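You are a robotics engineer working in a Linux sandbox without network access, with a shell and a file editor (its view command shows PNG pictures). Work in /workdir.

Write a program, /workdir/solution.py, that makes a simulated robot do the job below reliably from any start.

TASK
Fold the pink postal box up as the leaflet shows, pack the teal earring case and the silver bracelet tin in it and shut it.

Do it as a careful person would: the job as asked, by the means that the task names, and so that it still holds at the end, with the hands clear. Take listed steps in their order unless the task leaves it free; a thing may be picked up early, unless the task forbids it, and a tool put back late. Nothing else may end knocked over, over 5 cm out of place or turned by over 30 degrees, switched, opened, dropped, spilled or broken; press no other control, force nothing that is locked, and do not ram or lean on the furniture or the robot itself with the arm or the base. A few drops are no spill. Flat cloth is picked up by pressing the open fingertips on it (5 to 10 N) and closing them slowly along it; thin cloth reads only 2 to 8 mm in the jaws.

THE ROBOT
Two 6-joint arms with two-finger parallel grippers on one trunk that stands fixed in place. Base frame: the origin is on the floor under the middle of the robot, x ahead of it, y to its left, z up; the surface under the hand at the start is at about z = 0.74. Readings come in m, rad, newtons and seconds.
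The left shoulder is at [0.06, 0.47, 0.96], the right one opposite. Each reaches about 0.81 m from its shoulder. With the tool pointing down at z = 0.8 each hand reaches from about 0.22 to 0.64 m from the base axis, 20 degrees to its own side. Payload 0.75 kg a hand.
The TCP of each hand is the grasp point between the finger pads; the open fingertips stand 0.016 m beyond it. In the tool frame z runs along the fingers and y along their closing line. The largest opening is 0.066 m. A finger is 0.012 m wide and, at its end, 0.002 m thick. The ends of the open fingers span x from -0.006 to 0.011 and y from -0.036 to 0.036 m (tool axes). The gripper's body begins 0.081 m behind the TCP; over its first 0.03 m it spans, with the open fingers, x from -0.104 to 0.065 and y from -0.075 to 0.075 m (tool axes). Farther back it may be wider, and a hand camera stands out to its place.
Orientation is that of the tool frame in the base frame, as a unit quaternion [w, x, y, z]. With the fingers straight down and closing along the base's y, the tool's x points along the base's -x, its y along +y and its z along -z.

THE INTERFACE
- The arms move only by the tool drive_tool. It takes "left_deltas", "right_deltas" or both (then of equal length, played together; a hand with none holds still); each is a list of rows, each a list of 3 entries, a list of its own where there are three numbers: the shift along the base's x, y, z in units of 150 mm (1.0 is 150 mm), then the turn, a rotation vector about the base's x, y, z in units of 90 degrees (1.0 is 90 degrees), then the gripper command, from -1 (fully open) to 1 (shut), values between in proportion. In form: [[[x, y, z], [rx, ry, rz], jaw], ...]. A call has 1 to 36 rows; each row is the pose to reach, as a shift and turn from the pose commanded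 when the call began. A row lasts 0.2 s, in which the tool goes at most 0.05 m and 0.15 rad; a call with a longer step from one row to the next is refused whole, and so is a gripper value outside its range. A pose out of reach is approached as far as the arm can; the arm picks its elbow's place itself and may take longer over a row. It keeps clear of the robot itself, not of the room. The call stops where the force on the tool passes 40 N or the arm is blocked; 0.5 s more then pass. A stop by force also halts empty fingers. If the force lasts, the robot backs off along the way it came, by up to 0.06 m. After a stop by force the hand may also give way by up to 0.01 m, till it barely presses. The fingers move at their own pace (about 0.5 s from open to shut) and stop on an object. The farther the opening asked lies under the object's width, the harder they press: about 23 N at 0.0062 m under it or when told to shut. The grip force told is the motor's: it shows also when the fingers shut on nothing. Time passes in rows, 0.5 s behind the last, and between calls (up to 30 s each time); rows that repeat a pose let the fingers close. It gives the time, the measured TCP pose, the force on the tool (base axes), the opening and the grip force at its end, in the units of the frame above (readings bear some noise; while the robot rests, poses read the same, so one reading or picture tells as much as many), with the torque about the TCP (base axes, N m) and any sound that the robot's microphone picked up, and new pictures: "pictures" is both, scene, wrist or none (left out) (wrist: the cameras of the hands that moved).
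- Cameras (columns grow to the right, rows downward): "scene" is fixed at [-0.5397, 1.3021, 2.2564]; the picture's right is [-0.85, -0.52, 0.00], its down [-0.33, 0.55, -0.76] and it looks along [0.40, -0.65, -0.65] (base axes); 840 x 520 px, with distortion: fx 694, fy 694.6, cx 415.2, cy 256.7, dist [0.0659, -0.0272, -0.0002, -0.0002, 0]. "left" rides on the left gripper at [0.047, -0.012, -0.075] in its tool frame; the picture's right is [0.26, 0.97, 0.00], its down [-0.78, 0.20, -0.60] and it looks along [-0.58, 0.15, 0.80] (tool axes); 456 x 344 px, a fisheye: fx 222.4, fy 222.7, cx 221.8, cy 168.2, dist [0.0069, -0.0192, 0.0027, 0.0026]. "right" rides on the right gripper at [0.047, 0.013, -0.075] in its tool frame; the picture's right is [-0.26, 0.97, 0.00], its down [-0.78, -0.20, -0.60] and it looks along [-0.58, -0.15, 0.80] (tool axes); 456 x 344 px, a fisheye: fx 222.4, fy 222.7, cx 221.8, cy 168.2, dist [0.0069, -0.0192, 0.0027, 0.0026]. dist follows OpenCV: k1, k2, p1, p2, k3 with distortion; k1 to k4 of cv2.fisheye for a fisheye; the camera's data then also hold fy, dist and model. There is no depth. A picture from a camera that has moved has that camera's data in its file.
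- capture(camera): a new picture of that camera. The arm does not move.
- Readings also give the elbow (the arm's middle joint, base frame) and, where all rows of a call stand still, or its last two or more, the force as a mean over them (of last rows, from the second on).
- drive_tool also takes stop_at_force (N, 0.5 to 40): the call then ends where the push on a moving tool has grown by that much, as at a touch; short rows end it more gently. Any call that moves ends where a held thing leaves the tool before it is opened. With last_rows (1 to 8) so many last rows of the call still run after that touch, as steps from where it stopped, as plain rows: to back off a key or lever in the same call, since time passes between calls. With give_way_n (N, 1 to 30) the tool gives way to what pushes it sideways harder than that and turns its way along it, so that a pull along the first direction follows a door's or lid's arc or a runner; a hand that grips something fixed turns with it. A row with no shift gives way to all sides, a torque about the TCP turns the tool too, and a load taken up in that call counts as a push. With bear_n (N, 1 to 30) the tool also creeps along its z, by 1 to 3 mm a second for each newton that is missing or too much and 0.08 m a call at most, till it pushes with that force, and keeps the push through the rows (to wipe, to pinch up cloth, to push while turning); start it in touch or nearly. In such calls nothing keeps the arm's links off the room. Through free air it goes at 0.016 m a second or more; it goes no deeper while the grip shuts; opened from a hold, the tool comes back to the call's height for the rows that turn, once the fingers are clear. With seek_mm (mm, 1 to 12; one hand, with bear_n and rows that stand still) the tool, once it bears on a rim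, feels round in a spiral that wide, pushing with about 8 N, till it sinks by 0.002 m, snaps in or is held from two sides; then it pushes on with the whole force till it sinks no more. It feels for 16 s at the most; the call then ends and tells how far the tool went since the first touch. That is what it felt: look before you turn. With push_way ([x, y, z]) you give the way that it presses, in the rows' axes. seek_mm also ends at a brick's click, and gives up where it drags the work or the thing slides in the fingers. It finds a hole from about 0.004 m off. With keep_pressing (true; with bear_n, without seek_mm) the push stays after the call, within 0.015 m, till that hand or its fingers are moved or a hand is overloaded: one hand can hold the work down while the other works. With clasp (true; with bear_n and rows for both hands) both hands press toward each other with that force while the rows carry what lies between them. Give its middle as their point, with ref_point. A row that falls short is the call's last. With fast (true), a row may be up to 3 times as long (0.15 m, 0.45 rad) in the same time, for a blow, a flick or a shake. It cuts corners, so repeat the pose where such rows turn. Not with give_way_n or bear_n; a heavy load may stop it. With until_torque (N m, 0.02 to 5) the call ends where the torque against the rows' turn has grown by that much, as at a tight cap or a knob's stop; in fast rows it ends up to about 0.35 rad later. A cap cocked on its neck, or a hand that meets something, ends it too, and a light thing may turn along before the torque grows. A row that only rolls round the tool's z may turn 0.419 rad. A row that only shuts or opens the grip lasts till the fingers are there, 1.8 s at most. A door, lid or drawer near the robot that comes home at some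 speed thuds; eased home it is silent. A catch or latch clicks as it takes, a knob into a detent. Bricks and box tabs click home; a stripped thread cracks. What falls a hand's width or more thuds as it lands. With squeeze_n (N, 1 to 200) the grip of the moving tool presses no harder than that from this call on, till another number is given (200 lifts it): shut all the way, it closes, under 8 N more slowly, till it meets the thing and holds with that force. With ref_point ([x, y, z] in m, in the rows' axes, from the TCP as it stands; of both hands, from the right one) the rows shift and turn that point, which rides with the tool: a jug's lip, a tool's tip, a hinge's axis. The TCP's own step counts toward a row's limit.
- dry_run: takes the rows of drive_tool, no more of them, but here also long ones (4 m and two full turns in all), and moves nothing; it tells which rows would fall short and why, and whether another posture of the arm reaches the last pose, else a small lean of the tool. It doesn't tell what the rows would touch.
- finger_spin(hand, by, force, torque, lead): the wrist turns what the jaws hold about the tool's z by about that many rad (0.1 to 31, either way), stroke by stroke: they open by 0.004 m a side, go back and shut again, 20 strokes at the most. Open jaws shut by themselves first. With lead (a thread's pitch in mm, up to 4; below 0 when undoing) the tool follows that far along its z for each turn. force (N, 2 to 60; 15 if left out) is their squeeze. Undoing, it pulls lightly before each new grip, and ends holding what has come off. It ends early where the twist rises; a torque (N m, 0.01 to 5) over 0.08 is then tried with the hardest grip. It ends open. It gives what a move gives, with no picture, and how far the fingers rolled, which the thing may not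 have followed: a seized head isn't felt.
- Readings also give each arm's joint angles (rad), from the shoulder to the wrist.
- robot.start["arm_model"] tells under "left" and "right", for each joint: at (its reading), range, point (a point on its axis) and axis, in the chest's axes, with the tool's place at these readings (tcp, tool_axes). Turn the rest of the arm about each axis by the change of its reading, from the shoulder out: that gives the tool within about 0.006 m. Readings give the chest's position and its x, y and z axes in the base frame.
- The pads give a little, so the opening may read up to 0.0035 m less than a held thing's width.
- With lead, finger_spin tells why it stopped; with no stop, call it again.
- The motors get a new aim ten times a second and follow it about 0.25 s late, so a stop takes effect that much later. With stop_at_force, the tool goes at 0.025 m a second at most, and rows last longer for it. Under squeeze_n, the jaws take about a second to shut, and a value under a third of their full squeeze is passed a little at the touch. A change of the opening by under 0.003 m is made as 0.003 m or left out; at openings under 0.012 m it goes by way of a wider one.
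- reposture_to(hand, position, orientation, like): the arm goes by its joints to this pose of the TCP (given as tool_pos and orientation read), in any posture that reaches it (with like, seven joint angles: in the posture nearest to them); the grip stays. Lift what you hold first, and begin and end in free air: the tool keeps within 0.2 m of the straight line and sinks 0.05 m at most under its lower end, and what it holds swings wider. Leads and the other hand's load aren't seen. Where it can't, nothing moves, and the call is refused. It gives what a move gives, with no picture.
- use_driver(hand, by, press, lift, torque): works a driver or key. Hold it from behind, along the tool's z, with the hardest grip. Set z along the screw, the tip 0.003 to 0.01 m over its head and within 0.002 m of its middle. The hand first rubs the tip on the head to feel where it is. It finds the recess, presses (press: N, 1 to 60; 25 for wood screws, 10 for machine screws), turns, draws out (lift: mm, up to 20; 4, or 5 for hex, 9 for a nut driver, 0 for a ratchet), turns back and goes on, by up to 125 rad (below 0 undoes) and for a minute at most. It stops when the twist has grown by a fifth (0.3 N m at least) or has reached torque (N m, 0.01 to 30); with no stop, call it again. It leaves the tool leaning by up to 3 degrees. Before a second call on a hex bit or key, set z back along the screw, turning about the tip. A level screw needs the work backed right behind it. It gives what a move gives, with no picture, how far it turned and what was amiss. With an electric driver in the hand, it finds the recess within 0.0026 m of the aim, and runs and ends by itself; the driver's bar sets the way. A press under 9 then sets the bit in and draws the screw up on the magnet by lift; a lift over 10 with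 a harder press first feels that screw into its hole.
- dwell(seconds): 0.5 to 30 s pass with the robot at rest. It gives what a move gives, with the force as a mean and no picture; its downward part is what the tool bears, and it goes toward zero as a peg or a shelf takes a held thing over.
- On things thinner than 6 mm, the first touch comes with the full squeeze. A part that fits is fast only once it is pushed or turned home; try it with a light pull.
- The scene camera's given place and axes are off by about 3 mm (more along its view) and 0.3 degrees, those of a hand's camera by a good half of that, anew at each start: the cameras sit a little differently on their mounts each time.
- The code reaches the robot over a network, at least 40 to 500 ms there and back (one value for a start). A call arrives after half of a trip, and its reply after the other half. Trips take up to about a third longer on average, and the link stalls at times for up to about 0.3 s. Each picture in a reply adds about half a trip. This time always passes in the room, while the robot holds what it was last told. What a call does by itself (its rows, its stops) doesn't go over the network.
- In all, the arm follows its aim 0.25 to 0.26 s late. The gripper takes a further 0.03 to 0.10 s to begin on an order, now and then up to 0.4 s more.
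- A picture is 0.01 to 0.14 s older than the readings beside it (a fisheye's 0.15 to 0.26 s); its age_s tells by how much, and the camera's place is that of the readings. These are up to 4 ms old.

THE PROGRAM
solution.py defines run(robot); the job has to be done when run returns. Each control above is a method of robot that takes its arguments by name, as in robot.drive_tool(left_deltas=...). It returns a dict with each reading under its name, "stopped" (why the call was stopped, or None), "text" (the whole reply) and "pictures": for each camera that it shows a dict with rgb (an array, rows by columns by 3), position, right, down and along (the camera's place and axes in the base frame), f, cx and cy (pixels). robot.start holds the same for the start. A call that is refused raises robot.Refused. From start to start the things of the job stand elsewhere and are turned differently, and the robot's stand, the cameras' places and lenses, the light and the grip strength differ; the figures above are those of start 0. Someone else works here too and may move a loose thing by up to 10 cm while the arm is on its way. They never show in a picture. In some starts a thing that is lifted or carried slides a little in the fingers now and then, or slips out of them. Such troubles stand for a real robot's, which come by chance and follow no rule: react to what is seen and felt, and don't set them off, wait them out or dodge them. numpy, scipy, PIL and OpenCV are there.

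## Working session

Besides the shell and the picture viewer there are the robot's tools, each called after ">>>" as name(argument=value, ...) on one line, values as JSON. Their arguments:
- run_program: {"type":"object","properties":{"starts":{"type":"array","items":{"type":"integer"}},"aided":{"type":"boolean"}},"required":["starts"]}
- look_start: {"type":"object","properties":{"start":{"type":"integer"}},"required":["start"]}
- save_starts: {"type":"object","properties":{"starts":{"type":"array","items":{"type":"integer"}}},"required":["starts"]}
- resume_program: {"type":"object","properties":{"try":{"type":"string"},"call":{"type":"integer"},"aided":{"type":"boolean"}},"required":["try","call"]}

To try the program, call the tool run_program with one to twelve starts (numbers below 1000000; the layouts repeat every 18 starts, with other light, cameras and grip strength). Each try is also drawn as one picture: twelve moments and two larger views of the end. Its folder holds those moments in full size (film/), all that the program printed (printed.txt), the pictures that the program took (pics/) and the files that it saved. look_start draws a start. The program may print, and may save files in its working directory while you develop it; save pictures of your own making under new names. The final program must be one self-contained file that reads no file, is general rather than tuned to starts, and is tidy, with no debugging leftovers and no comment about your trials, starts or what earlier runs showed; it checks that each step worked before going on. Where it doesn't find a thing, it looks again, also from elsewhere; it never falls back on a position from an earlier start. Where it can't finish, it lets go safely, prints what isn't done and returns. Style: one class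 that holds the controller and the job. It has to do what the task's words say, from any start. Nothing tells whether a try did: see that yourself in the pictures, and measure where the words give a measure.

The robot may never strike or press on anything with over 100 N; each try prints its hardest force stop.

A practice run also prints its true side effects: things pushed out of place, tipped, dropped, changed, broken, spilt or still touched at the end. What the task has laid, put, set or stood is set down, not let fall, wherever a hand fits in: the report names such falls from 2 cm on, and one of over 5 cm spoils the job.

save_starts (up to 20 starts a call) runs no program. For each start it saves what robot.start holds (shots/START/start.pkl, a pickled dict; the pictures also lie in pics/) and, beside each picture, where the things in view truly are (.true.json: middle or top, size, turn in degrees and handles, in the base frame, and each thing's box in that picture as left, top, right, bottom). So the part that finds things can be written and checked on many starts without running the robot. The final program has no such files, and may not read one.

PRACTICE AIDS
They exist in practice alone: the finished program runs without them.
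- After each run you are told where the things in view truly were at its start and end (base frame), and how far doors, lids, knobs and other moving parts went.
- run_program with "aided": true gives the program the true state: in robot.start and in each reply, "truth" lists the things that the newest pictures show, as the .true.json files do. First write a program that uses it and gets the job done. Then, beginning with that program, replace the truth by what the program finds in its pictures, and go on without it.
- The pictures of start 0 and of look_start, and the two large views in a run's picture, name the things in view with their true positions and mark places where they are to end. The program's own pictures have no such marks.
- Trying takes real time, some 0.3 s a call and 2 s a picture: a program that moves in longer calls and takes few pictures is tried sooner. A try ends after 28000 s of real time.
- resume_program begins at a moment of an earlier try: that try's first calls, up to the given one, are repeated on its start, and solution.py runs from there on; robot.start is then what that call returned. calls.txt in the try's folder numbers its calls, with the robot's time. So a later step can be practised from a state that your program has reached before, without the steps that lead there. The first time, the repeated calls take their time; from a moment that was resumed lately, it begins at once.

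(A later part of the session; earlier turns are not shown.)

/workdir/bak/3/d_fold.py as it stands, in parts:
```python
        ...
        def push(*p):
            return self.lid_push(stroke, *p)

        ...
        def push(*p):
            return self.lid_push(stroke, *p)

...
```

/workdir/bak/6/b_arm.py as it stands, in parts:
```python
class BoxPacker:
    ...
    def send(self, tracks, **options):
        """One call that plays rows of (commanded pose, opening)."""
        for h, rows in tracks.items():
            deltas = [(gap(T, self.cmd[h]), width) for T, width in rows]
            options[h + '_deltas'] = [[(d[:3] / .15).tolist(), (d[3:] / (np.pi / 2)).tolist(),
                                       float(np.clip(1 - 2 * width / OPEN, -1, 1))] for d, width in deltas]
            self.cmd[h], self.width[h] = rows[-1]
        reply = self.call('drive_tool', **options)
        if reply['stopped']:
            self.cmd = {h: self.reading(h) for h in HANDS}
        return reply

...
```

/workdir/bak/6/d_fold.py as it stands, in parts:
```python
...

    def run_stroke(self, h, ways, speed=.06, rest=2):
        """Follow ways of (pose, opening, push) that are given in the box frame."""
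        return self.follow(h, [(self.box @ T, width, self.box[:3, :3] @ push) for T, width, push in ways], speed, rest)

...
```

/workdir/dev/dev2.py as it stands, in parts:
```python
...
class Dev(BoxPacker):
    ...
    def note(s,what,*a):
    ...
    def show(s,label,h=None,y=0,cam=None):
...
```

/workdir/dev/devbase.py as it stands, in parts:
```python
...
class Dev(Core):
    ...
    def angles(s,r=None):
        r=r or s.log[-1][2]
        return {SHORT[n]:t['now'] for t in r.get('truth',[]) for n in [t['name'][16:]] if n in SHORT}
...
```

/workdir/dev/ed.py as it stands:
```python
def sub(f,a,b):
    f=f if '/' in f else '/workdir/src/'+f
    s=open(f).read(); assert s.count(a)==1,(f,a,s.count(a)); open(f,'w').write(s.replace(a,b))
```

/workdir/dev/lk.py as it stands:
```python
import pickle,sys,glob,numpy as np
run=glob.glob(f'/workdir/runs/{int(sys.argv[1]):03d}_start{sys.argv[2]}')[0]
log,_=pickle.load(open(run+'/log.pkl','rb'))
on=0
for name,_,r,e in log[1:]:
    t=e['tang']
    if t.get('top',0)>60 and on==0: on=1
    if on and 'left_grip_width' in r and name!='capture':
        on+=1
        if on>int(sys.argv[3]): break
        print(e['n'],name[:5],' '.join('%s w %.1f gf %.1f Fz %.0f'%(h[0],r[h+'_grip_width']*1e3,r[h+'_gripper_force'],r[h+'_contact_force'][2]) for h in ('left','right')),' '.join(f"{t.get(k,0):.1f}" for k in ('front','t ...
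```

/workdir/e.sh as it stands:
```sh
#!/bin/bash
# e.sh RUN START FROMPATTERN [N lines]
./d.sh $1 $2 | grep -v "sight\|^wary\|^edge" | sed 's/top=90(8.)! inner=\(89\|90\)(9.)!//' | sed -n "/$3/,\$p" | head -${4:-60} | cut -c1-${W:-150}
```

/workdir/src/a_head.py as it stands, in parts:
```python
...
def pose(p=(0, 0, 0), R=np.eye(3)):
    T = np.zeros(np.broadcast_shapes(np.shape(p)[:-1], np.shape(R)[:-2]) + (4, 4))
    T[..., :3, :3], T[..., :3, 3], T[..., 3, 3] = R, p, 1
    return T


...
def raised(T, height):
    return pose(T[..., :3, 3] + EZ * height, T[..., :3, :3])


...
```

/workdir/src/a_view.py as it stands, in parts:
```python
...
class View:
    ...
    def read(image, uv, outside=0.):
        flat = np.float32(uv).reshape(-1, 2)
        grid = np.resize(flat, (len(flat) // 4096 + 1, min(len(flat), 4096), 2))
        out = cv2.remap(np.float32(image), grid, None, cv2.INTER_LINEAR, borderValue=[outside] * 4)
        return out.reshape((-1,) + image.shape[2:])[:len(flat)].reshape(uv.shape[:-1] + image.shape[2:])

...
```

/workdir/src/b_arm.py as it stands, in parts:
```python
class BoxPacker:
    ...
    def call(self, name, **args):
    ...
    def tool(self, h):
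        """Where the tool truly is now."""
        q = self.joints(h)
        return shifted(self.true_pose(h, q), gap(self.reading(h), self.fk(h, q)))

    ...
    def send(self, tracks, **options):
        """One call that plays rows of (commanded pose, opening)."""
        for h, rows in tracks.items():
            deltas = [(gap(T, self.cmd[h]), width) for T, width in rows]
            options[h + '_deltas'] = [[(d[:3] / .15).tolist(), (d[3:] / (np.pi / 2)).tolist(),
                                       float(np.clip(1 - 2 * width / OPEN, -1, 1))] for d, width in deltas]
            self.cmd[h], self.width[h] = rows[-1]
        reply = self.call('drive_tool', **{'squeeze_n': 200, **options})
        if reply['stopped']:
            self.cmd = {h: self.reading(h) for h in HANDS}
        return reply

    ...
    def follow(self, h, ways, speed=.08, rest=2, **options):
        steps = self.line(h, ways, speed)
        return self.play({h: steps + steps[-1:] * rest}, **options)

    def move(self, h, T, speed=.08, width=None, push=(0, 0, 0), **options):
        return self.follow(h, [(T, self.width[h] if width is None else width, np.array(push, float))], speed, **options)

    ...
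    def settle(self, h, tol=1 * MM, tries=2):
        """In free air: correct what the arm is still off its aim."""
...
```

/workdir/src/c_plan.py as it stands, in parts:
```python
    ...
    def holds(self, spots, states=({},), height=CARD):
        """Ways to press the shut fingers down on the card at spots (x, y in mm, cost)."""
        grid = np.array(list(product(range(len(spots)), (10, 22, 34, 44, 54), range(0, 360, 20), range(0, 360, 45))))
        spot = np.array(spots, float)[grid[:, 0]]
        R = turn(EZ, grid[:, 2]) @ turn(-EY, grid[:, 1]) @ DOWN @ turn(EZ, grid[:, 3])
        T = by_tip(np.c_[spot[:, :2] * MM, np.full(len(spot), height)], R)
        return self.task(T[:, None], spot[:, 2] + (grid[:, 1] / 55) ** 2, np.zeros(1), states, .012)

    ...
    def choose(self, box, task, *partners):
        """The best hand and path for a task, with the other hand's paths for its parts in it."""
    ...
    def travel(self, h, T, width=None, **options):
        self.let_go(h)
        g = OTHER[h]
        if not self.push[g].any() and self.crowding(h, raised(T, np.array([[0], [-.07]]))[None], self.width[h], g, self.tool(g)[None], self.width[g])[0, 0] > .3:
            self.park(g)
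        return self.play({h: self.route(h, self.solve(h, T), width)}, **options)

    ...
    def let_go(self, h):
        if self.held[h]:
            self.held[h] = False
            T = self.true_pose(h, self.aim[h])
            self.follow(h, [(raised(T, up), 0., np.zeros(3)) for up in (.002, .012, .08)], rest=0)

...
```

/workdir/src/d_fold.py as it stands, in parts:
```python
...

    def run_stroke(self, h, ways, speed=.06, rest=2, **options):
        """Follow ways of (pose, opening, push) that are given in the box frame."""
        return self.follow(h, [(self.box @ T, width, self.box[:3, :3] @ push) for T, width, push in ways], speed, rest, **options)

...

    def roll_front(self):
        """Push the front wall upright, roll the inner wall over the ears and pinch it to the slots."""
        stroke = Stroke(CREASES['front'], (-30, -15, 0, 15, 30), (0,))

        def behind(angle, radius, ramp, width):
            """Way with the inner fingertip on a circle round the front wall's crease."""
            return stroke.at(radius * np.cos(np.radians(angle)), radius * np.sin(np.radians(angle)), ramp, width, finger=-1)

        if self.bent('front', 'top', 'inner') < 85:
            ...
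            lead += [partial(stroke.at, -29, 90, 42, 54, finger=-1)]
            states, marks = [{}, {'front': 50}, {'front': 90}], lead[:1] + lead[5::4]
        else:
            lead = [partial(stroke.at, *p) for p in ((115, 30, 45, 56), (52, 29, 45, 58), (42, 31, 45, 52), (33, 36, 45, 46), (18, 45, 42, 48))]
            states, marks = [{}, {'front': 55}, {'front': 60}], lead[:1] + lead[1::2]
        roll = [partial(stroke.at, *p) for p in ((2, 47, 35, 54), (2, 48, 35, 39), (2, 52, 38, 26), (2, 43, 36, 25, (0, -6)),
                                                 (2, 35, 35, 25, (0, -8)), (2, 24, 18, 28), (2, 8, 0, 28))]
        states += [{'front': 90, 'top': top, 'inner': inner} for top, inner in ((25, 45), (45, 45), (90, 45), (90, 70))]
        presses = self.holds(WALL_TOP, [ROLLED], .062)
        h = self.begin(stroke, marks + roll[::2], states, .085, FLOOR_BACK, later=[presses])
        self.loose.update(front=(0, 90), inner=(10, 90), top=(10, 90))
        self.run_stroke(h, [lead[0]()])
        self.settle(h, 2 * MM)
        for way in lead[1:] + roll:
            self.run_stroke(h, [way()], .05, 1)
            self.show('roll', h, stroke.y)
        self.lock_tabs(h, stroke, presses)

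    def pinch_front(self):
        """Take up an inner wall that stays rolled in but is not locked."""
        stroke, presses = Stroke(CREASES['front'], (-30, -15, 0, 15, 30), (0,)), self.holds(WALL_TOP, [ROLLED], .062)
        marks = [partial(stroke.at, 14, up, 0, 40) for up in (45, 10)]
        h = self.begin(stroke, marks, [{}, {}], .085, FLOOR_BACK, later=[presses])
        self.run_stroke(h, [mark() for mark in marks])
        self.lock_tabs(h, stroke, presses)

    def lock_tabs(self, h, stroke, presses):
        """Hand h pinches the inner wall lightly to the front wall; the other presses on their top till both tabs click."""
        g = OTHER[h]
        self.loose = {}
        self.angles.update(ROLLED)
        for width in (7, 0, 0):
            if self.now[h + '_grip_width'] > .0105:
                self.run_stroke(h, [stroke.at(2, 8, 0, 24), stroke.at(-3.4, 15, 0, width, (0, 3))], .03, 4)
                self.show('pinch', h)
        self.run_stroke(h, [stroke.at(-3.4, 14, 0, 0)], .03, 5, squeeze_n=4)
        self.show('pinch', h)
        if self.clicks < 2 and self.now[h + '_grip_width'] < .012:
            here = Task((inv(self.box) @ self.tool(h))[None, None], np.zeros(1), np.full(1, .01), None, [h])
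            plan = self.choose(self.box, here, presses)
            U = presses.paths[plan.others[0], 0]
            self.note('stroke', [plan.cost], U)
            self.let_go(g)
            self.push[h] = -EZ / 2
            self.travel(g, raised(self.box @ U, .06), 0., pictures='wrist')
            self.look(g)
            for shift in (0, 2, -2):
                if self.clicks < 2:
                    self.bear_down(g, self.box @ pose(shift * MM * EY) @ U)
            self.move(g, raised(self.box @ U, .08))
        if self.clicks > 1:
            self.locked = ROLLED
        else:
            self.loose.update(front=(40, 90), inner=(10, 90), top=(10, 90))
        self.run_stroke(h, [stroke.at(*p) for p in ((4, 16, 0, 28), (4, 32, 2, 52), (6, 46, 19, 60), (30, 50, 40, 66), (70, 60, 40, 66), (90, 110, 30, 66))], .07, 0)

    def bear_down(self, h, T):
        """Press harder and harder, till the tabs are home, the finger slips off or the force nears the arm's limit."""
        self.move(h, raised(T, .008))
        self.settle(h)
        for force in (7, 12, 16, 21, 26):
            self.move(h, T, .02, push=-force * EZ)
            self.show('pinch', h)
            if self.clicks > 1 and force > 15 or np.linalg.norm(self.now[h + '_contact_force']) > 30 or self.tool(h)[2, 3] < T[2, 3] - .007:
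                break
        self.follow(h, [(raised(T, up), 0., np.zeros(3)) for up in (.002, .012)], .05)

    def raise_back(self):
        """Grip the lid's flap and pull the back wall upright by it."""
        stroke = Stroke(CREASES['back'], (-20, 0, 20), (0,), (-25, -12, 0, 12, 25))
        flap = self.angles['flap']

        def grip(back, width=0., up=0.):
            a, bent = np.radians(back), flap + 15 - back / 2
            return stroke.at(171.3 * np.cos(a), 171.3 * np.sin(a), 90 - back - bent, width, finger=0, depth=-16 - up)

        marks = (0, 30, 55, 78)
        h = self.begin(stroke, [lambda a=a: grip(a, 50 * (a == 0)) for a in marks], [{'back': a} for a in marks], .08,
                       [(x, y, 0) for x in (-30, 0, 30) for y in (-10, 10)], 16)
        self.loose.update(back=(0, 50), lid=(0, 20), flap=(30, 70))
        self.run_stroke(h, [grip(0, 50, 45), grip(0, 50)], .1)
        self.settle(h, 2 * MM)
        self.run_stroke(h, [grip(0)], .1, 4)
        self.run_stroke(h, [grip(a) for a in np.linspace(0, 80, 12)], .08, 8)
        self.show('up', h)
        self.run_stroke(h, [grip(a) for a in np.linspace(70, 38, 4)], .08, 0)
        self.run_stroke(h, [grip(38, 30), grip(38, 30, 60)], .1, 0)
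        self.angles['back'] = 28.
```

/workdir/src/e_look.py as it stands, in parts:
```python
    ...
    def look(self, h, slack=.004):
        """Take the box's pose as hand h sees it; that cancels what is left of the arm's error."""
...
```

>>> resume_program(try="071_start10", call=217, aided=true)

```text
start 10: the program ran to its end; ended at 935 s after 117 calls; force stops 0; side effects: none; picture: runs/081_start10/film.png
truly, at the start (base frame, m): pink postal box middle [0.374, 0.208, 0.741], turned -169.0 degrees; teal earring case middle [0.648, -0.132, 0.757], turned 81.0 degrees; pink postal box inside top [0.374, 0.207, 0.743], turned -169.0 degrees; silver bracelet tin middle [0.562, -0.108, 0.757], turned 75.0 degrees; leaflet middle [0.628, 0.37, 0.873], turned -62.0 degrees; pink postal box left front ear middle [0.47, 0.317, 0.741], turned to -0.0 degrees (shut 90.0, open 0.0); pink postal box lid flap middle [0.424, -0.044, 0.741], turned to -0.0 degrees (shut 90.0, open 0.0); pink postal box wall top middle [0.35, 0.329, 0.741], turned to -0.0 degrees (shut 90.0, open 0.0); pink postal box right lid wing middle [0.308, 0.012, 0.741], turned to 0.0 degrees (shut 90.0, open 0.0); pink postal box front wall middle [0.356, 0.297, 0.741], turned to -0.0 degrees (shut 90.0, open 0.0); pink postal box inner wall middle [0.343, 0.36, 0.741], turned to -0.0 degrees (shut 90.0, open 0.0); pink postal box left side middle [0.487, 0.231, 0.741], turned to -0.0 degrees (shut 90.0, open 0.0); pink postal box lid middle [0.408, 0.035, 0.741], turned to -0.0 degrees (shut 90.0, open 0.0); pink postal box right back ear middle [0.278, 0.1, 0.741], turned to 0.0 degrees (shut 90.0, open 0.0); pink postal box back wall middle [0.392, 0.119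, 0.741], turned to -0.0 degrees (shut 90.0, open 0.0); pink postal box left back ear middle [0.504, 0.145, 0.741], turned to 0.0 degrees (shut 90.0, open 0.0)
truly, at the end (base frame, m): pink postal box middle [0.331, 0.123, 0.742], turned -176.0 degrees; teal earring case middle [0.648, -0.132, 0.757], turned 81.0 degrees; pink postal box inside top [0.331, 0.121, 0.743], turned -176.0 degrees; silver bracelet tin middle [0.562, -0.108, 0.757], turned 75.0 degrees; pink postal box left back ear middle [0.393, 0.07, 0.771], turned to 91.7 degrees (shut 90.0, open 0.0); pink postal box back wall middle [0.338, 0.033, 0.742], turned to -0.0 degrees (shut 90.0, open 0.0); pink postal box lid middle [0.345, -0.053, 0.742], turned to 0.0 degrees (shut 90.0, open 0.0); pink postal box right side middle [0.244, 0.116, 0.771], turned to 88.8 degrees (shut 90.0, open 0.0); pink postal box right back ear middle [0.278, 0.06, 0.771], turned to 89.8 degrees (shut 90.0, open 0.0); pink postal box wall top middle [0.327, 0.181, 0.8], turned to 80.7 degrees (shut 90.0, open 0.0); pink postal box left lid wing middle [0.448, -0.047, 0.742], turned to 0.1 degrees (shut 90.0, open 0.0); pink postal box left side middle [0.418, 0.13, 0.771], turned to 88.8 degrees (shut 90.0, open 0.0); pink postal box inner wall middle [0.327, 0.178, 0.772], turned to 98.5 degrees (shut 90.0, open 0.0); pink postal box front wall middle [0.326, 0.185, 0.771], turned to 89.6 degrees (shut 90.0, open 0.0); pink postal box lid flap middle [0.351, -0.133, 0.742], turned to 0.1 degrees (shut 90.0, open 0.0); pink postal box right lid wing middle [0.243, -0.064, 0.742], turned to 0.2 degrees (shut 90.0, open 0.0)
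truly, parts that move: pink postal box left front ear turns from 90 (shut) to 0 (open) degrees: -0 at the start, -0 to 90.7 on the way, 89.6 at the end; pink postal box lid flap turns from 90 (shut) to 0 (open) degrees: -0 at the start, -0 to 0.1 on the way, 0.1 at the end; pink postal box wall top turns from 90 (shut) to 0 (open) degrees: -0 at the start, -0.1 to 98.2 on the way, 80.7 at the end; pink postal box right lid wing turns from 90 (shut) to 0 (open) degrees: 0 at the start, 0 to 0.2 on the way, 0.2 at the end; pink postal box front wall turns from 90 (shut) to 0 (open) degrees: -0 at the start, -0 to 90.5 on the way, 89.6 at the end; pink postal box inner wall turns from 90 (shut) to 0 (open) degrees: -0 at the start, -0 to 110.7 on the way, 98.5 at the end; pink postal box left side turns from 90 (shut) to 0 (open) degrees: -0 at the start, -0 to 90.6 on the way, 88.8 at the end; pink postal box lid turns from 90 (shut) to 0 (open) degrees: -0 at the start, -0.2 to 0.2 on the way, 0 at the end
locking the inner wall: the arm fell short
```

```bash
cd /workdir; grep -v "wary\|look" runs/081_start10/detail.txt | cut -c1-170; python3 dev/lk.py 81 10 22
```

```text
== lifting the inner wall #217 t=669 real=0
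plan left 0.1 at 0.38,0.08,159
  stroke 0,10,0,1 hold -4,26 z -0.0,-0.2,-1.0
edge #227 [-0.7 -0.5] 9
    lift  #229 box 3,-5,0,0.2 eF-=89 top=31 front=12 inner=15 s-=84 | l 6.0,-151.6,46.9 F 1,-4,-3 w66
  inspect #237  sh 0.81 n 349 err 5,-2,0,0.0 top=7(11) inner=7(2)!
== locking the inner wall #237 t=717 real=33
slide #237 left 0.1 by -0.06,0.06,24
  inspect #249  sh 0.81 n 490 err 3,-5,0,0.3 top=8(11) inner=8(2)!
plan left 1.8 at 0.33,0.14,183
  stroke -15,0,-30,1 hold 0,34 z 0.1,-0.6,-0.8
  stroke 0 hold 69,-57 z -0.1,-0.6,-0.8
   >> 299 right hand out of reach, approached as far as the arm can: row 1 (row 1: the arm would meet the robot's body; short by 0.003 m and 0.0 rad)
RECOVER 299 None []
  inspect #307  sh 0.86 n 533 err 3,-5,0,0.3 top=90(74)! inner=90(105)!
== locking the inner wall #307 t=858 real=134
plan left 1.6 at 0.33,0.13,185
  stroke -15,0,-30,1 hold 0,34 z 0.1,-0.6,-0.8
  stroke 0 hold 57,-61 z -0.1,-0.6,-0.8
   >> 326 heard: click, click
  inspect #334  sh 0.81 n 483 err 3,-5,0,0.1 top=90(81)! inner=90(98)!
END 334 t 934.1 real 179
272 drive l w 26.4 gf 2.6 Fz 9 r w 0.0 gf 25.8 Fz 20 89.3 90.4 11.3 89.2 89.2 
273 drive l w 25.2 gf 4.9 Fz 12 r w 0.0 gf 25.6 Fz 21 89.9 98.2 30.4 90.0 90.0 
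274 drive l w 25.9 gf 4.7 Fz 10 r w 0.0 gf 25.7 Fz 21 90.1 98.2 43.9 90.0 90.1 
275 drive l w 27.4 gf 3.0 Fz 7 r w 0.0 gf 25.1 Fz 21 90.3 97.7 61.0 90.1 90.1 
276 drive l w 8.3 gf 25.1 Fz -5 r w 0.0 gf 25.6 Fz 21 90.0 69.4 110.7 89.4 89.6 
277 drive l w 8.3 gf 25.0 Fz -2 r w 0.0 gf 25.8 Fz 22 90.0 69.5 110.6 89.4 89.6 
278 drive l w 8.3 gf 24.5 Fz -1 r w 0.0 gf 25.6 Fz -5 90.0 69.7 110.4 89.4 89.6 
279 drive l w 8.3 gf 24.2 Fz -1 r w 0.0 gf 25.5 Fz 1 90.0 69.7 110.3 89.4 89.6 
280 drive l w 8.3 gf 24.7 Fz -1 r w 0.0 gf 26.1 Fz 0 90.0 69.7 110.3 89.4 89.6 
281 drive l w 8.3 gf 24.4 Fz -1 r w 0.0 gf 26.4 Fz -1 90.0 69.8 110.3 89.4 89.6 
282 drive l w 8.3 gf 24.5 Fz -1 r w 0.0 gf 25.6 Fz 0 90.0 69.8 110.3 89.4 89.6 
283 drive l w 8.3 gf 24.3 Fz -2 r w 0.0 gf 25.6 Fz 0 90.0 69.8 110.3 89.4 89.6 
284 drive l w 8.3 gf 24.5 Fz -1 r w 0.0 gf 25.7 Fz 10 90.0 70.9 109.3 89.4 89.6 
285 drive l w 8.3 gf 24.2 Fz -1 r w 0.0 gf 25.8 Fz 4 90.0 71.2 108.9 89.3 88.3 
286 drive l w 8.3 gf 24.4 Fz 0 r w 0.0 gf 25.6 Fz -2 90.0 71.2 108.9 89.3 88.4 
287 drive l w 8.3 gf 24.2 Fz -1 r w 0.0 gf 25.5 Fz -1 90.0 71.2 108.9 89.3 88.4 
288 drive l w 8.3 gf 24.5 Fz -2 r w 0.0 gf 25.4 Fz -1 90.0 71.2 108.9 89.3 88.4 
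289 drive l w 8.3 gf 24.7 Fz -0 r w 0.0 gf 26.0 Fz 0 90.0 71.2 108.9 89.3 88.4 
290 drive l w 8.3 gf 24.5 Fz -0 r w 0.0 gf 25.2 Fz -0 89.9 71.2 108.9 89.3 88.4 
291 drive l w 8.3 gf 25.0 Fz -1 r w 0.0 gf 25.9 Fz -1 89.9 71.2 108.9 89.3 88.4 
292 drive l w 8.3 gf 24.3 Fz 0 r w 0.0 gf 26.3 Fz -0 89.9 71.2 108.9 89.3 88.4 
```

```bash
cd /workdir; cat > /tmp/x.py <<'E'
from ed import sub
sub('d_fold.py','''        for width in (7, 0, 0):
            if self.now[h + '_grip_width'] > .0105:
                self.run_stroke(h, [stroke.at(2, 8, 0, 24), stroke.at(-3.4, 15, 0, width, (0, 3))], .03, 4)
                self.show('pinch', h)
        self.run_stroke(h, [stroke.at(-3.4, 14, 0, 0)], .03, 5, squeeze_n=4)
        self.show('pinch', h)
''','''        for squeeze in (7, 200, 200):
            if self.now[h + '_grip_width'] > .0105:
                self.run_stroke(h, [stroke.at(2, 8, 0, 24), stroke.at(-3.4, 15, 0, 0, (0, 3))], .03, 8, squeeze_n=squeeze)
                self.show('pinch', h)
        for _ in range(2):
            if self.now[h + '_gripper_force'] > 11:
                self.run_stroke(h, [stroke.at(-3.4, 14, 0, 13)], .1, 4)
                self.run_stroke(h, [stroke.at(-3.4, 14, 0, 0)], .1, 8, squeeze_n=5)
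                self.show('pinch', h)
''')
sub('d_fold.py','''            U = presses.paths[plan.others[0], 0]''','''            U = presses.paths[plan.others[0], -1]''')
sub('d_fold.py','''        presses = self.holds(WALL_TOP, [ROLLED], .062)
''','''        presses = self.presses()
''')
sub('d_fold.py','''(0,)), self.holds(WALL_TOP, [ROLLED], .062)''','''(0,)), self.presses()''')
sub('d_fold.py','''    def roll_front(self):''','''    def presses(self):
        """Ways to press on the front wall's top; the soft arm is commanded well below it."""
        task = self.holds(WALL_TOP, [ROLLED], .062)
        return task._replace(paths=np.concatenate([raised(task.paths, -.05), task.paths], 1), widths=np.zeros(2))

    def roll_front(self):''')
E
PYTHONPATH=dev python3 /tmp/x.py; python3 -c "
import sys; sys.path.insert(0,'dev'); import dev2"; cat dev/off.py
```

```text
from dev2 import *
def restore(run,call,start):
    class R: start={'t':1}
    os.chdir('/tmp'); s=Dev(R); s.back(run,call,start); s.out=sys.stdout; return s
```

>>> resume_program(try="071_start10", call=217, aided=true)

```text
start 10: the program ran to its end; ended at 856 s after 81 calls; force stops 0; side effects: none; picture: runs/082_start10/film.png
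truly, at the start (base frame, m): pink postal box middle [0.374, 0.208, 0.741], turned -169.0 degrees; teal earring case middle [0.648, -0.132, 0.757], turned 81.0 degrees; pink postal box inside top [0.374, 0.207, 0.743], turned -169.0 degrees; silver bracelet tin middle [0.562, -0.108, 0.757], turned 75.0 degrees; leaflet middle [0.628, 0.37, 0.873], turned -62.0 degrees; pink postal box left front ear middle [0.47, 0.317, 0.741], turned to -0.0 degrees (shut 90.0, open 0.0); pink postal box lid flap middle [0.424, -0.044, 0.741], turned to -0.0 degrees (shut 90.0, open 0.0); pink postal box wall top middle [0.35, 0.329, 0.741], turned to -0.0 degrees (shut 90.0, open 0.0); pink postal box right lid wing middle [0.308, 0.012, 0.741], turned to 0.0 degrees (shut 90.0, open 0.0); pink postal box front wall middle [0.356, 0.297, 0.741], turned to -0.0 degrees (shut 90.0, open 0.0); pink postal box inner wall middle [0.343, 0.36, 0.741], turned to -0.0 degrees (shut 90.0, open 0.0); pink postal box left side middle [0.487, 0.231, 0.741], turned to -0.0 degrees (shut 90.0, open 0.0); pink postal box lid middle [0.408, 0.035, 0.741], turned to -0.0 degrees (shut 90.0, open 0.0); pink postal box right back ear middle [0.278, 0.1, 0.741], turned to 0.0 degrees (shut 90.0, open 0.0); pink postal box back wall middle [0.392, 0.119, 0.741], turned to -0.0 degrees (shut 90.0, open 0.0); pink postal box left back ear middle [0.504, 0.145, 0.741], turned to 0.0 degrees (shut 90.0, open 0.0)
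truly, at the end (base frame, m): pink postal box middle [0.348, 0.105, 0.741], turned -177.0 degrees; teal earring case middle [0.648, -0.132, 0.757], turned 81.0 degrees; pink postal box inside top [0.348, 0.104, 0.743], turned -177.0 degrees; silver bracelet tin middle [0.562, -0.108, 0.757], turned 75.0 degrees; pink postal box right back ear middle [0.293, 0.044, 0.771], turned to 90.0 degrees (shut 90.0, open 0.0); pink postal box wall top middle [0.345, 0.164, 0.8], turned to 79.4 degrees (shut 90.0, open 0.0); pink postal box right side middle [0.261, 0.101, 0.771], turned to 88.8 degrees (shut 90.0, open 0.0); pink postal box left back ear middle [0.408, 0.051, 0.771], turned to 91.9 degrees (shut 90.0, open 0.0); pink postal box back wall middle [0.352, 0.015, 0.741], turned to 0.0 degrees (shut 90.0, open 0.0); pink postal box inner wall middle [0.345, 0.16, 0.772], turned to 99.7 degrees (shut 90.0, open 0.0); pink postal box right front ear middle [0.287, 0.161, 0.771], turned to 89.6 degrees (shut 90.0, open 0.0); pink postal box front wall middle [0.345, 0.167, 0.771], turned to 89.6 degrees (shut 90.0, open 0.0); pink postal box left side middle [0.435, 0.11, 0.771], turned to 88.8 degrees (shut 90.0, open 0.0); pink postal box lid middle [0.357, -0.071, 0.742], turned to 0.0 degrees (shut 90.0, open 0.0); pink postal box right lid wing middle [0.254, -0.079, 0.742], turned to 0.2 degrees (shut 90.0, open 0.0); pink postal box left lid wing middle [0.46, -0.068, 0.742], turned to 0.1 degrees (shut 90.0, open 0.0)
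truly, parts that move: pink postal box left front ear turns from 90 (shut) to 0 (open) degrees: -0 at the start, -0 to 90.7 on the way, 89.6 at the end; pink postal box lid flap turns from 90 (shut) to 0 (open) degrees: -0 at the start, -0 to -0 on the way, -0 at the end; pink postal box wall top turns from 90 (shut) to 0 (open) degrees: -0 at the start, -0.1 to 98.7 on the way, 79.4 at the end; pink postal box right lid wing turns from 90 (shut) to 0 (open) degrees: 0 at the start, 0 to 0.2 on the way, 0.2 at the end; pink postal box front wall turns from 90 (shut) to 0 (open) degrees: -0 at the start, -0 to 90.5 on the way, 89.6 at the end; pink postal box inner wall turns from 90 (shut) to 0 (open) degrees: -0 at the start, -0 to 110.2 on the way, 99.7 at the end; pink postal box left side turns from 90 (shut) to 0 (open) degrees: -0 at the start, -0 to 90 on the way, 88.8 at the end; pink postal box lid turns from 90 (shut) to 0 (open) degrees: -0 at the start, -0.2 to -0 on the way, 0 at the end
```

```bash
cd /workdir; grep -v "wary\|look" runs/082_start10/detail.txt | cut -c1-170; python3 dev/lk.py 82 10 22
```

```text
== lifting the inner wall #217 t=669 real=0
plan left 0.1 at 0.38,0.08,159
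  stroke 0,10,0,1 hold -4,26 z -0.0,-0.2,-1.0
edge #228 [-0.3 -0.6] 9
    lift  #230 box 4,-4,0,0.1 eF-=89 top=32 front=12 inner=16 s-=84 | l 8.9,-149.9,47.7 F 4,-5,-1 w66
  inspect #238  sh 0.88 n 394 err 5,-3,0,0.4 top=7(11)! inner=7(3)!
== locking the inner wall #238 t=717 real=32
slide #238 left 0.1 by -0.04,0.03,24
  inspect #250  sh 0.80 n 443 err 4,-5,0,0.1 top=8(11) inner=8(3)!
plan left 2.4 at 0.34,0.11,183
  stroke -15,0,-30,1 hold 0,34 z 0.1,-0.6,-0.8
  stroke 0 hold 57,-61 z -0.1,-0.6,-0.8
   >> 289 heard: click, click
  inspect #298  sh 0.84 n 485 err 3,-4,0,-0.0 top=90(79)! inner=90(100)!
END 298 t 855.4 real 127
272 drive l w 24.7 gf 2.6 Fz 8 r w 0.0 gf 25.3 Fz 19 90.1 88.3 12.4 89.1 89.1 
273 drive l w 25.2 gf 3.9 Fz 14 r w 0.0 gf 25.5 Fz 20 90.4 98.7 21.2 90.0 90.0 
274 drive l w 26.3 gf 5.9 Fz 8 r w 0.0 gf 25.7 Fz 21 90.4 98.3 41.6 90.0 90.0 
275 drive l w 27.6 gf 2.5 Fz 6 r w 0.0 gf 25.9 Fz 20 90.4 97.8 60.6 90.0 90.0 
276 drive l w 22.7 gf 4.8 Fz -4 r w 0.0 gf 26.4 Fz 20 89.0 95.7 65.4 90.0 90.0 
277 drive l w 8.3 gf 26.6 Fz -1 r w 0.0 gf 25.6 Fz 21 90.0 69.8 110.2 88.5 88.7 
278 drive l w 14.0 gf 2.4 Fz 1 r w 0.0 gf 26.1 Fz 20 89.9 69.4 109.2 88.5 88.7 
279 drive l w 8.8 gf 7.0 Fz 0 r w 0.0 gf 25.4 Fz 20 89.9 71.0 109.1 88.4 88.4 
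280 drive l w 8.8 gf 7.2 Fz 1 r w 0.0 gf 25.8 Fz -5 89.9 71.3 108.7 88.4 88.4 
281 drive l w 8.8 gf 6.9 Fz 0 r w 0.0 gf 25.7 Fz -0 89.9 71.5 108.6 88.4 88.4 
282 drive l w 8.8 gf 6.8 Fz 1 r w 0.0 gf 26.3 Fz -1 89.9 71.6 108.5 88.4 88.4 
283 drive l w 8.8 gf 6.9 Fz 0 r w 0.0 gf 25.9 Fz -1 89.9 71.7 108.4 88.4 88.4 
284 drive l w 8.8 gf 6.9 Fz -0 r w 0.0 gf 26.0 Fz -0 89.9 71.7 108.4 88.4 88.4 
285 drive l w 8.8 gf 7.5 Fz 0 r w 0.0 gf 25.4 Fz 8 90.1 72.7 107.5 88.5 88.5 
286 drive l w 9.0 gf 7.1 Fz 0 r w 0.0 gf 25.6 Fz 12 90.4 75.7 104.5 88.6 88.6 
287 drive l w 9.0 gf 7.6 Fz 0 r w 0.0 gf 25.4 Fz 14 90.4 77.4 102.8 88.7 88.7 
288 drive l w 9.0 gf 7.2 Fz 0 r w 0.0 gf 26.0 Fz 18 90.4 79.4 100.9 88.8 88.8 
289 drive l w 9.0 gf 7.2 Fz 0 r w 0.0 gf 25.9 Fz 22 90.4 79.5 100.9 88.8 88.8 CLICK
290 drive l w 9.0 gf 6.9 Fz 0 r w 0.0 gf 25.8 Fz -1 89.7 79.5 100.9 88.8 88.8 
291 drive l w 9.0 gf 7.3 Fz -1 r w 0.0 gf 25.5 Fz 0 89.7 79.5 100.9 88.8 88.8 
292 drive l w 65.9 gf 0.0 Fz -4 r w 0.0 gf 26.4 Fz -0 89.6 79.4 99.7 88.8 88.8 
```

```bash
cd /workdir; cat > /tmp/x.py <<'E'
from ed import sub
sub('b_arm.py',"reply = self.call('drive_tool', **{'squeeze_n': 200, **options})","reply = self.call('drive_tool', **options)")
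sub('d_fold.py','''    def run_stroke(self, h, ways, speed=.06, rest=2, **options):''','''    def run_stroke(self, h, ways, speed=.06, rest=2):''')
sub('d_fold.py','''for T, width, push in ways], speed, rest, **options)''','''for T, width, push in ways], speed, rest)''')
s=open('/workdir/src/d_fold.py').read()
a=s.index('    def lock_tabs'); b=s.index('    def raise_back')
s=s[:a]+'''    def lock_tabs(self, h, stroke, presses):
        """Hand h pinches the inner wall to the front wall; the other presses on their top till both tabs click."""
        g = OTHER[h]
        self.loose = {}
        self.angles.update(ROLLED)
        for width in (7, 0, 0):
            if self.now[h + '_grip_width'] > .0105:
                self.run_stroke(h, [stroke.at(2, 8, 0, 24), stroke.at(-3.4, 15, 0, width, (0, 3))], .03, 4)
                self.show('pinch', h)
        self.run_stroke(h, [stroke.at(-3.4, 14, 0, self.width[h] / MM)], .03, 3)
        if self.now[h + '_grip_width'] < .012:
            here = Task((inv(self.box) @ self.tool(h))[None, None], np.zeros(1), np.full(1, .01), None, [h])
            plan = self.choose(self.box, here, presses)
            U = presses.paths[plan.others[0], -1]
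            self.note('stroke', [plan.cost], U)
            self.let_go(g)
            self.push[h] = -EZ / 2
            self.travel(g, raised(self.box @ U, .06), 0., pictures='wrist')
            self.look(g)
            for shift in (0, 2, -2):
                T = self.box @ pose(shift * MM * EY) @ U
                self.move(g, raised(T, .008))
                self.settle(g)
                if self.bear_down(g, T, (6, 11)):
                    self.run_stroke(h, [stroke.at(-3.4, 14, 0, 15)], .1, 4)
                    self.bear_down(g, T, (15, 15, 20, 25))
                self.follow(g, [(raised(T, up), 0., np.zeros(3)) for up in (.002, .012)], .05)
                if self.clicks > 1:
                    break
            self.move(g, raised(T, .08))
        if self.clicks > 1:
            self.locked = ROLLED
        else:
            self.loose.update(front=(40, 90), inner=(10, 90), top=(10, 90))
        self.run_stroke(h, [stroke.at(*p) for p in ((4, 16, 0, 28), (4, 32, 2, 52), (6, 46, 19, 60), (30, 50, 40, 66), (70, 60, 40, 66), (90, 110, 30, 66))], .07, 0)

    def bear_down(self, h, T, forces):
        """Press harder and harder till the tabs are home; False if the finger slips off."""
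        for force in forces:
            self.move(h, T, .02, push=-force * EZ)
            self.show('pinch', h)
            if self.tool(h)[2, 3] < T[2, 3] - .007:
                return False
            if self.clicks > 1 and force > 12 or np.linalg.norm(self.now[h + '_contact_force']) > 30:
                break
        return True

'''+s[b:]
open('/workdir/src/d_fold.py','w').write(s)
E
PYTHONPATH=dev python3 /tmp/x.py; python3 -c "
import sys; sys.path.insert(0,'dev'); import dev2"
```

```text
(no output)
```

>>> resume_program(try="071_start10", call=217, aided=true)

```text
start 10: the program ran to its end; ended at 856 s after 79 calls; force stops 0; side effects: none; picture: runs/083_start10/film.png
truly, at the start (base frame, m): pink postal box middle [0.374, 0.208, 0.741], turned -169.0 degrees; teal earring case middle [0.648, -0.132, 0.757], turned 81.0 degrees; pink postal box inside top [0.374, 0.207, 0.743], turned -169.0 degrees; silver bracelet tin middle [0.562, -0.108, 0.757], turned 75.0 degrees; leaflet middle [0.628, 0.37, 0.873], turned -62.0 degrees; pink postal box left front ear middle [0.47, 0.317, 0.741], turned to -0.0 degrees (shut 90.0, open 0.0); pink postal box lid flap middle [0.424, -0.044, 0.741], turned to -0.0 degrees (shut 90.0, open 0.0); pink postal box wall top middle [0.35, 0.329, 0.741], turned to -0.0 degrees (shut 90.0, open 0.0); pink postal box right lid wing middle [0.308, 0.012, 0.741], turned to 0.0 degrees (shut 90.0, open 0.0); pink postal box front wall middle [0.356, 0.297, 0.741], turned to -0.0 degrees (shut 90.0, open 0.0); pink postal box inner wall middle [0.343, 0.36, 0.741], turned to -0.0 degrees (shut 90.0, open 0.0); pink postal box left side middle [0.487, 0.231, 0.741], turned to -0.0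 degrees (shut 90.0, open 0.0); pink postal box lid middle [0.408, 0.035, 0.741], turned to -0.0 degrees (shut 90.0, open 0.0); pink postal box right back ear middle [0.278, 0.1, 0.741], turned to 0.0 degrees (shut 90.0, open 0.0); pink postal box back wall middle [0.392, 0.119, 0.741], turned to -0.0 degrees (shut 90.0, open 0.0); pink postal box left back ear middle [0.504, 0.145, 0.741], turned to 0.0 degrees (shut 90.0, open 0.0)
truly, at the end (base frame, m): pink postal box middle [0.348, 0.102, 0.742], turned -179.0 degrees; teal earring case middle [0.648, -0.132, 0.757], turned 81.0 degrees; pink postal box inside top [0.348, 0.1, 0.743], turned -179.0 degrees; silver bracelet tin middle [0.562, -0.108, 0.757], turned 75.0 degrees; pink postal box left side middle [0.434, 0.104, 0.771], turned to 89.5 degrees (shut 90.0, open 0.0); pink postal box wall top middle [0.346, 0.16, 0.8], turned to 80.9 degrees (shut 90.0, open 0.0); pink postal box left back ear middle [0.407, 0.046, 0.771], turned to 91.9 degrees (shut 90.0, open 0.0); pink postal box inner wall middle [0.346, 0.156, 0.772], turned to 98.3 degrees (shut 90.0, open 0.0); pink postal box right back ear middle [0.292, 0.042, 0.771], turned to 90.0 degrees (shut 90.0, open 0.0); pink postal box front wall middle [0.346, 0.163, 0.771], turned to 89.6 degrees (shut 90.0, open 0.0); pink postal box back wall middle [0.35, 0.011, 0.742], turned to -0.0 degrees (shut 90.0, open 0.0); pink postal box right front ear middle [0.289, 0.159, 0.771], turned to 89.6 degrees (shut 90.0, open 0.0); pink postal box right side middle [0.261, 0.099, 0.771], turned to 89.7 degrees (shut 90.0, open 0.0); pink postal box lid middle [0.352, -0.075, 0.741], turned to 0.0 degrees (shut 90.0, open 0.0); pink postal box right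 lid wing middle [0.25, -0.08, 0.742], turned to 0.2 degrees (shut 90.0, open 0.0); pink postal box lid flap middle [0.354, -0.155, 0.741], turned to -0.0 degrees (shut 90.0, open 0.0)
truly, parts that move: pink postal box left front ear turns from 90 (shut) to 0 (open) degrees: -0 at the start, -0 to 90.9 on the way, 89.6 at the end; pink postal box lid flap turns from 90 (shut) to 0 (open) degrees: -0 at the start, -0 to -0 on the way, -0 at the end; pink postal box wall top turns from 90 (shut) to 0 (open) degrees: -0 at the start, -0.1 to 97.8 on the way, 80.9 at the end; pink postal box right lid wing turns from 90 (shut) to 0 (open) degrees: 0 at the start, 0 to 0.2 on the way, 0.2 at the end; pink postal box front wall turns from 90 (shut) to 0 (open) degrees: -0 at the start, -0 to 90.5 on the way, 89.6 at the end; pink postal box inner wall turns from 90 (shut) to 0 (open) degrees: -0 at the start, -0 to 109.8 on the way, 98.3 at the end; pink postal box left side turns from 90 (shut) to 0 (open) degrees: -0 at the start, -0 to 90 on the way, 89.5 at the end; pink postal box lid turns from 90 (shut) to 0 (open) degrees: -0 at the start, -0.3 to -0 on the way, 0 at the end
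```

```bash
cd /workdir; grep -v "wary\|look" runs/083_start10/detail.txt | cut -c1-170; python3 dev/lk.py 83 10 22
```

```text
== lifting the inner wall #217 t=669 real=0
plan left 0.1 at 0.38,0.08,159
  stroke 0,10,0,1 hold -4,26 z -0.0,-0.2,-1.0
edge #228 [ 0.3 -1.1] 9
    lift  #230 box 4,-4,1,0.3 eF-=89 top=32 front=11 inner=16 s-=84 | l 9.1,-151.9,45.6 F 1,-5,-3 w66
  inspect #238  sh 0.85 n 410 err 6,-3,0,-0.1 top=7(11)! inner=7(2)!
== locking the inner wall #238 t=720 real=32
slide #238 left 0.1 by -0.04,0.03,24
  inspect #249  sh 0.83 n 532 err 4,-4,0,-0.1 top=8(11) inner=8(2)!
plan left 2.5 at 0.34,0.11,182
  stroke -15,0,-30,1 hold 0,34 z 0.1,-0.6,-0.8
   >> 271 stopped in row 2 (left hand): the held thing left the tool; the commanded pose is now the measured one
  stroke 1 hold 57,-61 z -0.1,-0.6,-0.8
   >> 287 heard: click, click
  inspect #296  sh 0.86 n 541 err 3,-4,0,0.3 top=90(81)! inner=90(98)!
END 296 t 854.7 real 119
271 drive l w 25.0 gf 3.6 Fz 2 r w 0.0 gf 25.9 Fz 3 88.5 95.0 10.7 89.8 89.8 
272 repos l w 25.0 gf 2.7 Fz 8 r w 0.0 gf 26.6 Fz 0 88.6 96.1 10.6 89.9 89.9 
273 repos l w 25.0 gf 2.9 Fz 8 r w 0.0 gf 25.6 Fz 20 88.6 96.7 11.0 90.0 90.0 
274 drive l w 25.0 gf 3.7 Fz 8 r w 0.0 gf 26.0 Fz 19 88.7 96.8 11.0 90.0 90.0 
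275 drive l w 25.4 gf 4.7 Fz 13 r w 0.0 gf 25.5 Fz 20 88.9 97.8 31.6 90.0 90.0 
276 drive l w 28.1 gf 0.9 Fz 4 r w 0.0 gf 25.8 Fz 20 88.6 96.0 48.7 90.0 90.1 
277 drive l w 28.2 gf 1.4 Fz 5 r w 0.0 gf 25.8 Fz 21 89.0 97.1 62.2 90.0 90.0 
278 drive l w 8.6 gf 13.0 Fz -6 r w 0.0 gf 25.7 Fz 20 90.0 70.3 109.8 89.6 89.7 
279 drive l w 8.6 gf 13.3 Fz -2 r w 0.0 gf 25.5 Fz 20 90.0 70.6 109.5 89.6 89.7 
280 drive l w 8.6 gf 13.4 Fz -0 r w 0.0 gf 26.1 Fz -3 90.0 70.7 109.3 89.5 89.7 
281 drive l w 8.6 gf 13.0 Fz -1 r w 0.0 gf 26.4 Fz 0 90.0 70.7 109.3 89.5 89.7 
282 drive l w 8.6 gf 13.1 Fz -1 r w 0.0 gf 25.9 Fz -0 90.0 70.7 109.3 89.5 89.7 
283 drive l w 8.6 gf 13.3 Fz -2 r w 0.0 gf 26.1 Fz -0 90.0 70.7 109.3 89.5 89.7 
284 drive l w 8.6 gf 13.6 Fz -1 r w 0.0 gf 26.2 Fz 0 90.0 70.7 109.3 89.5 89.7 
285 drive l w 8.6 gf 12.9 Fz -2 r w 0.0 gf 26.3 Fz 7 90.2 71.2 108.9 89.5 89.7 
286 drive l w 8.6 gf 12.6 Fz -2 r w 0.0 gf 25.5 Fz 12 90.3 71.8 108.4 89.5 89.7 
287 drive l w 14.8 gf 0.3 Fz 0 r w 0.0 gf 25.7 Fz 10 90.4 80.8 98.4 89.5 89.7 CLICK
288 drive l w 14.7 gf 0.6 Fz 1 r w 0.0 gf 25.6 Fz 13 90.4 80.8 98.4 89.5 89.7 
289 drive l w 14.6 gf 0.3 Fz -0 r w 0.0 gf 25.4 Fz -2 89.6 80.9 98.3 89.5 89.7 
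290 drive l w 14.6 gf 0.7 Fz 1 r w 0.0 gf 26.8 Fz 0 89.6 80.9 98.3 89.5 89.7 
291 drive l w 65.8 gf 0.2 Fz -4 r w 0.0 gf 25.6 Fz -0 89.6 80.9 98.3 89.5 89.7 
```

```bash
cd /workdir; cat > /tmp/x.py <<'E'
from ed import sub
sub('d_fold.py','''        for force in forces:
            self.move(h, T, .02, push=-force * EZ)
            self.show('pinch', h)
            if self.tool(h)[2, 3] < T[2, 3] - .007:
                return False
            if self.clicks > 1 and force > 12 or np.linalg.norm(self.now[h + '_contact_force']) > 30:
                break
        return True
''','''        for force in forces:
            if self.clicks < 2 and np.linalg.norm(self.now[h + '_contact_force']) < 30 and self.tool(h)[2, 3] > T[2, 3] - .007:
                self.move(h, T, .02, push=-force * EZ)
                self.show('pinch', h)
        return self.tool(h)[2, 3] > T[2, 3] - .007
''')
E
PYTHONPATH=dev python3 /tmp/x.py; mkdir -p bak/7; cp src/* bak/7/; ./e.sh 71 4 "packing" 70
```

```text
== packing the earring case #464 t=1221 real=669
  locate #466 case 0.69 at 0.655,-0.178 err -4,1,-1
  locate #466  tin 0.57 at 0.579,-0.132 err -4,0,31
pack #466 right False -40 0 0.9491663043952986 8.074386659604716
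  locate #469 case 0.63 at 0.654,-0.181 err -5,-2,-1
  locate #481 case 0.41 at 0.656,-0.178 err -6,-0,2
  inspect #485  sh 0.83 n 565 err 3,-3,0,-0.4  eB+=86(89)
== packing the earring case #485 t=1279 real=693
  locate #486 case 0.72 at 0.659,-0.178 err -3,-0,0
  locate #486  tin 0.54 at 0.580,-0.132 err -3,0,31
pack #486 right False 30 0 0.11077480741462958 6.457927803869233
  locate #488 case 0.76 at 0.660,-0.178 err -2,-0,0
  locate #501 case 0.76 at 0.656,-0.179 err -3,1,0
  inspect #505  sh 0.81 n 562 err 3,-1,0,-0.2 
== packing the earring case #505 t=1325 real=712
  locate #506 case 0.73 at 0.656,-0.179 err -3,1,0
  locate #506  tin 0.54 at 0.580,-0.133 err -3,-1,31
pack #506 right False -30 0 0.06334527461847514 6.1578833845768814
  locate #508 case 0.69 at 0.655,-0.178 err -4,2,0
  locate #522 case 0.59 at 0.654,-0.180 err -5,1,0
  inspect #526  sh 0.83 n 471 err 3,-2,0,-0.2 
== packing the earring case #526 t=1373 real=731
  locate #527 case 0.73 at 0.657,-0.180 err -2,1,0
  locate #527  tin 0.53 at 0.581,-0.132 err -2,0,31
pack #527 right False -30 0 0.05866149745528644 6.137466370836188
  locate #529 case 0.70 at 0.655,-0.179 err -4,2,0
  locate #540 case 0.61 at 0.658,-0.178 err -4,2,0
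  inspect #544  sh 0.86 n 711 err 4,-2,0,0.3 
== packing the earring case #544 t=1417 real=750
  locate #546 case 0.73 at 0.659,-0.179 err -3,1,0
  locate #546  tin 0.52 at 0.580,-0.132 err -3,0,31
pack #546 right False -30 0 0.12351466249164413 6.447731905628615
  locate #548 case 0.70 at 0.657,-0.178 err -5,2,0
  locate #559 case 0.51 at 0.656,-0.180 err -4,2,0
  inspect #563  sh 0.76 n 552 err 3,-1,0,-0.3 
RECOVER 563 None []
END 569 t 1488.9 real 776
Given up: packing the earring case did not work. Not done: packing the earring case, packing the bracelet tin, shutting the lid
```

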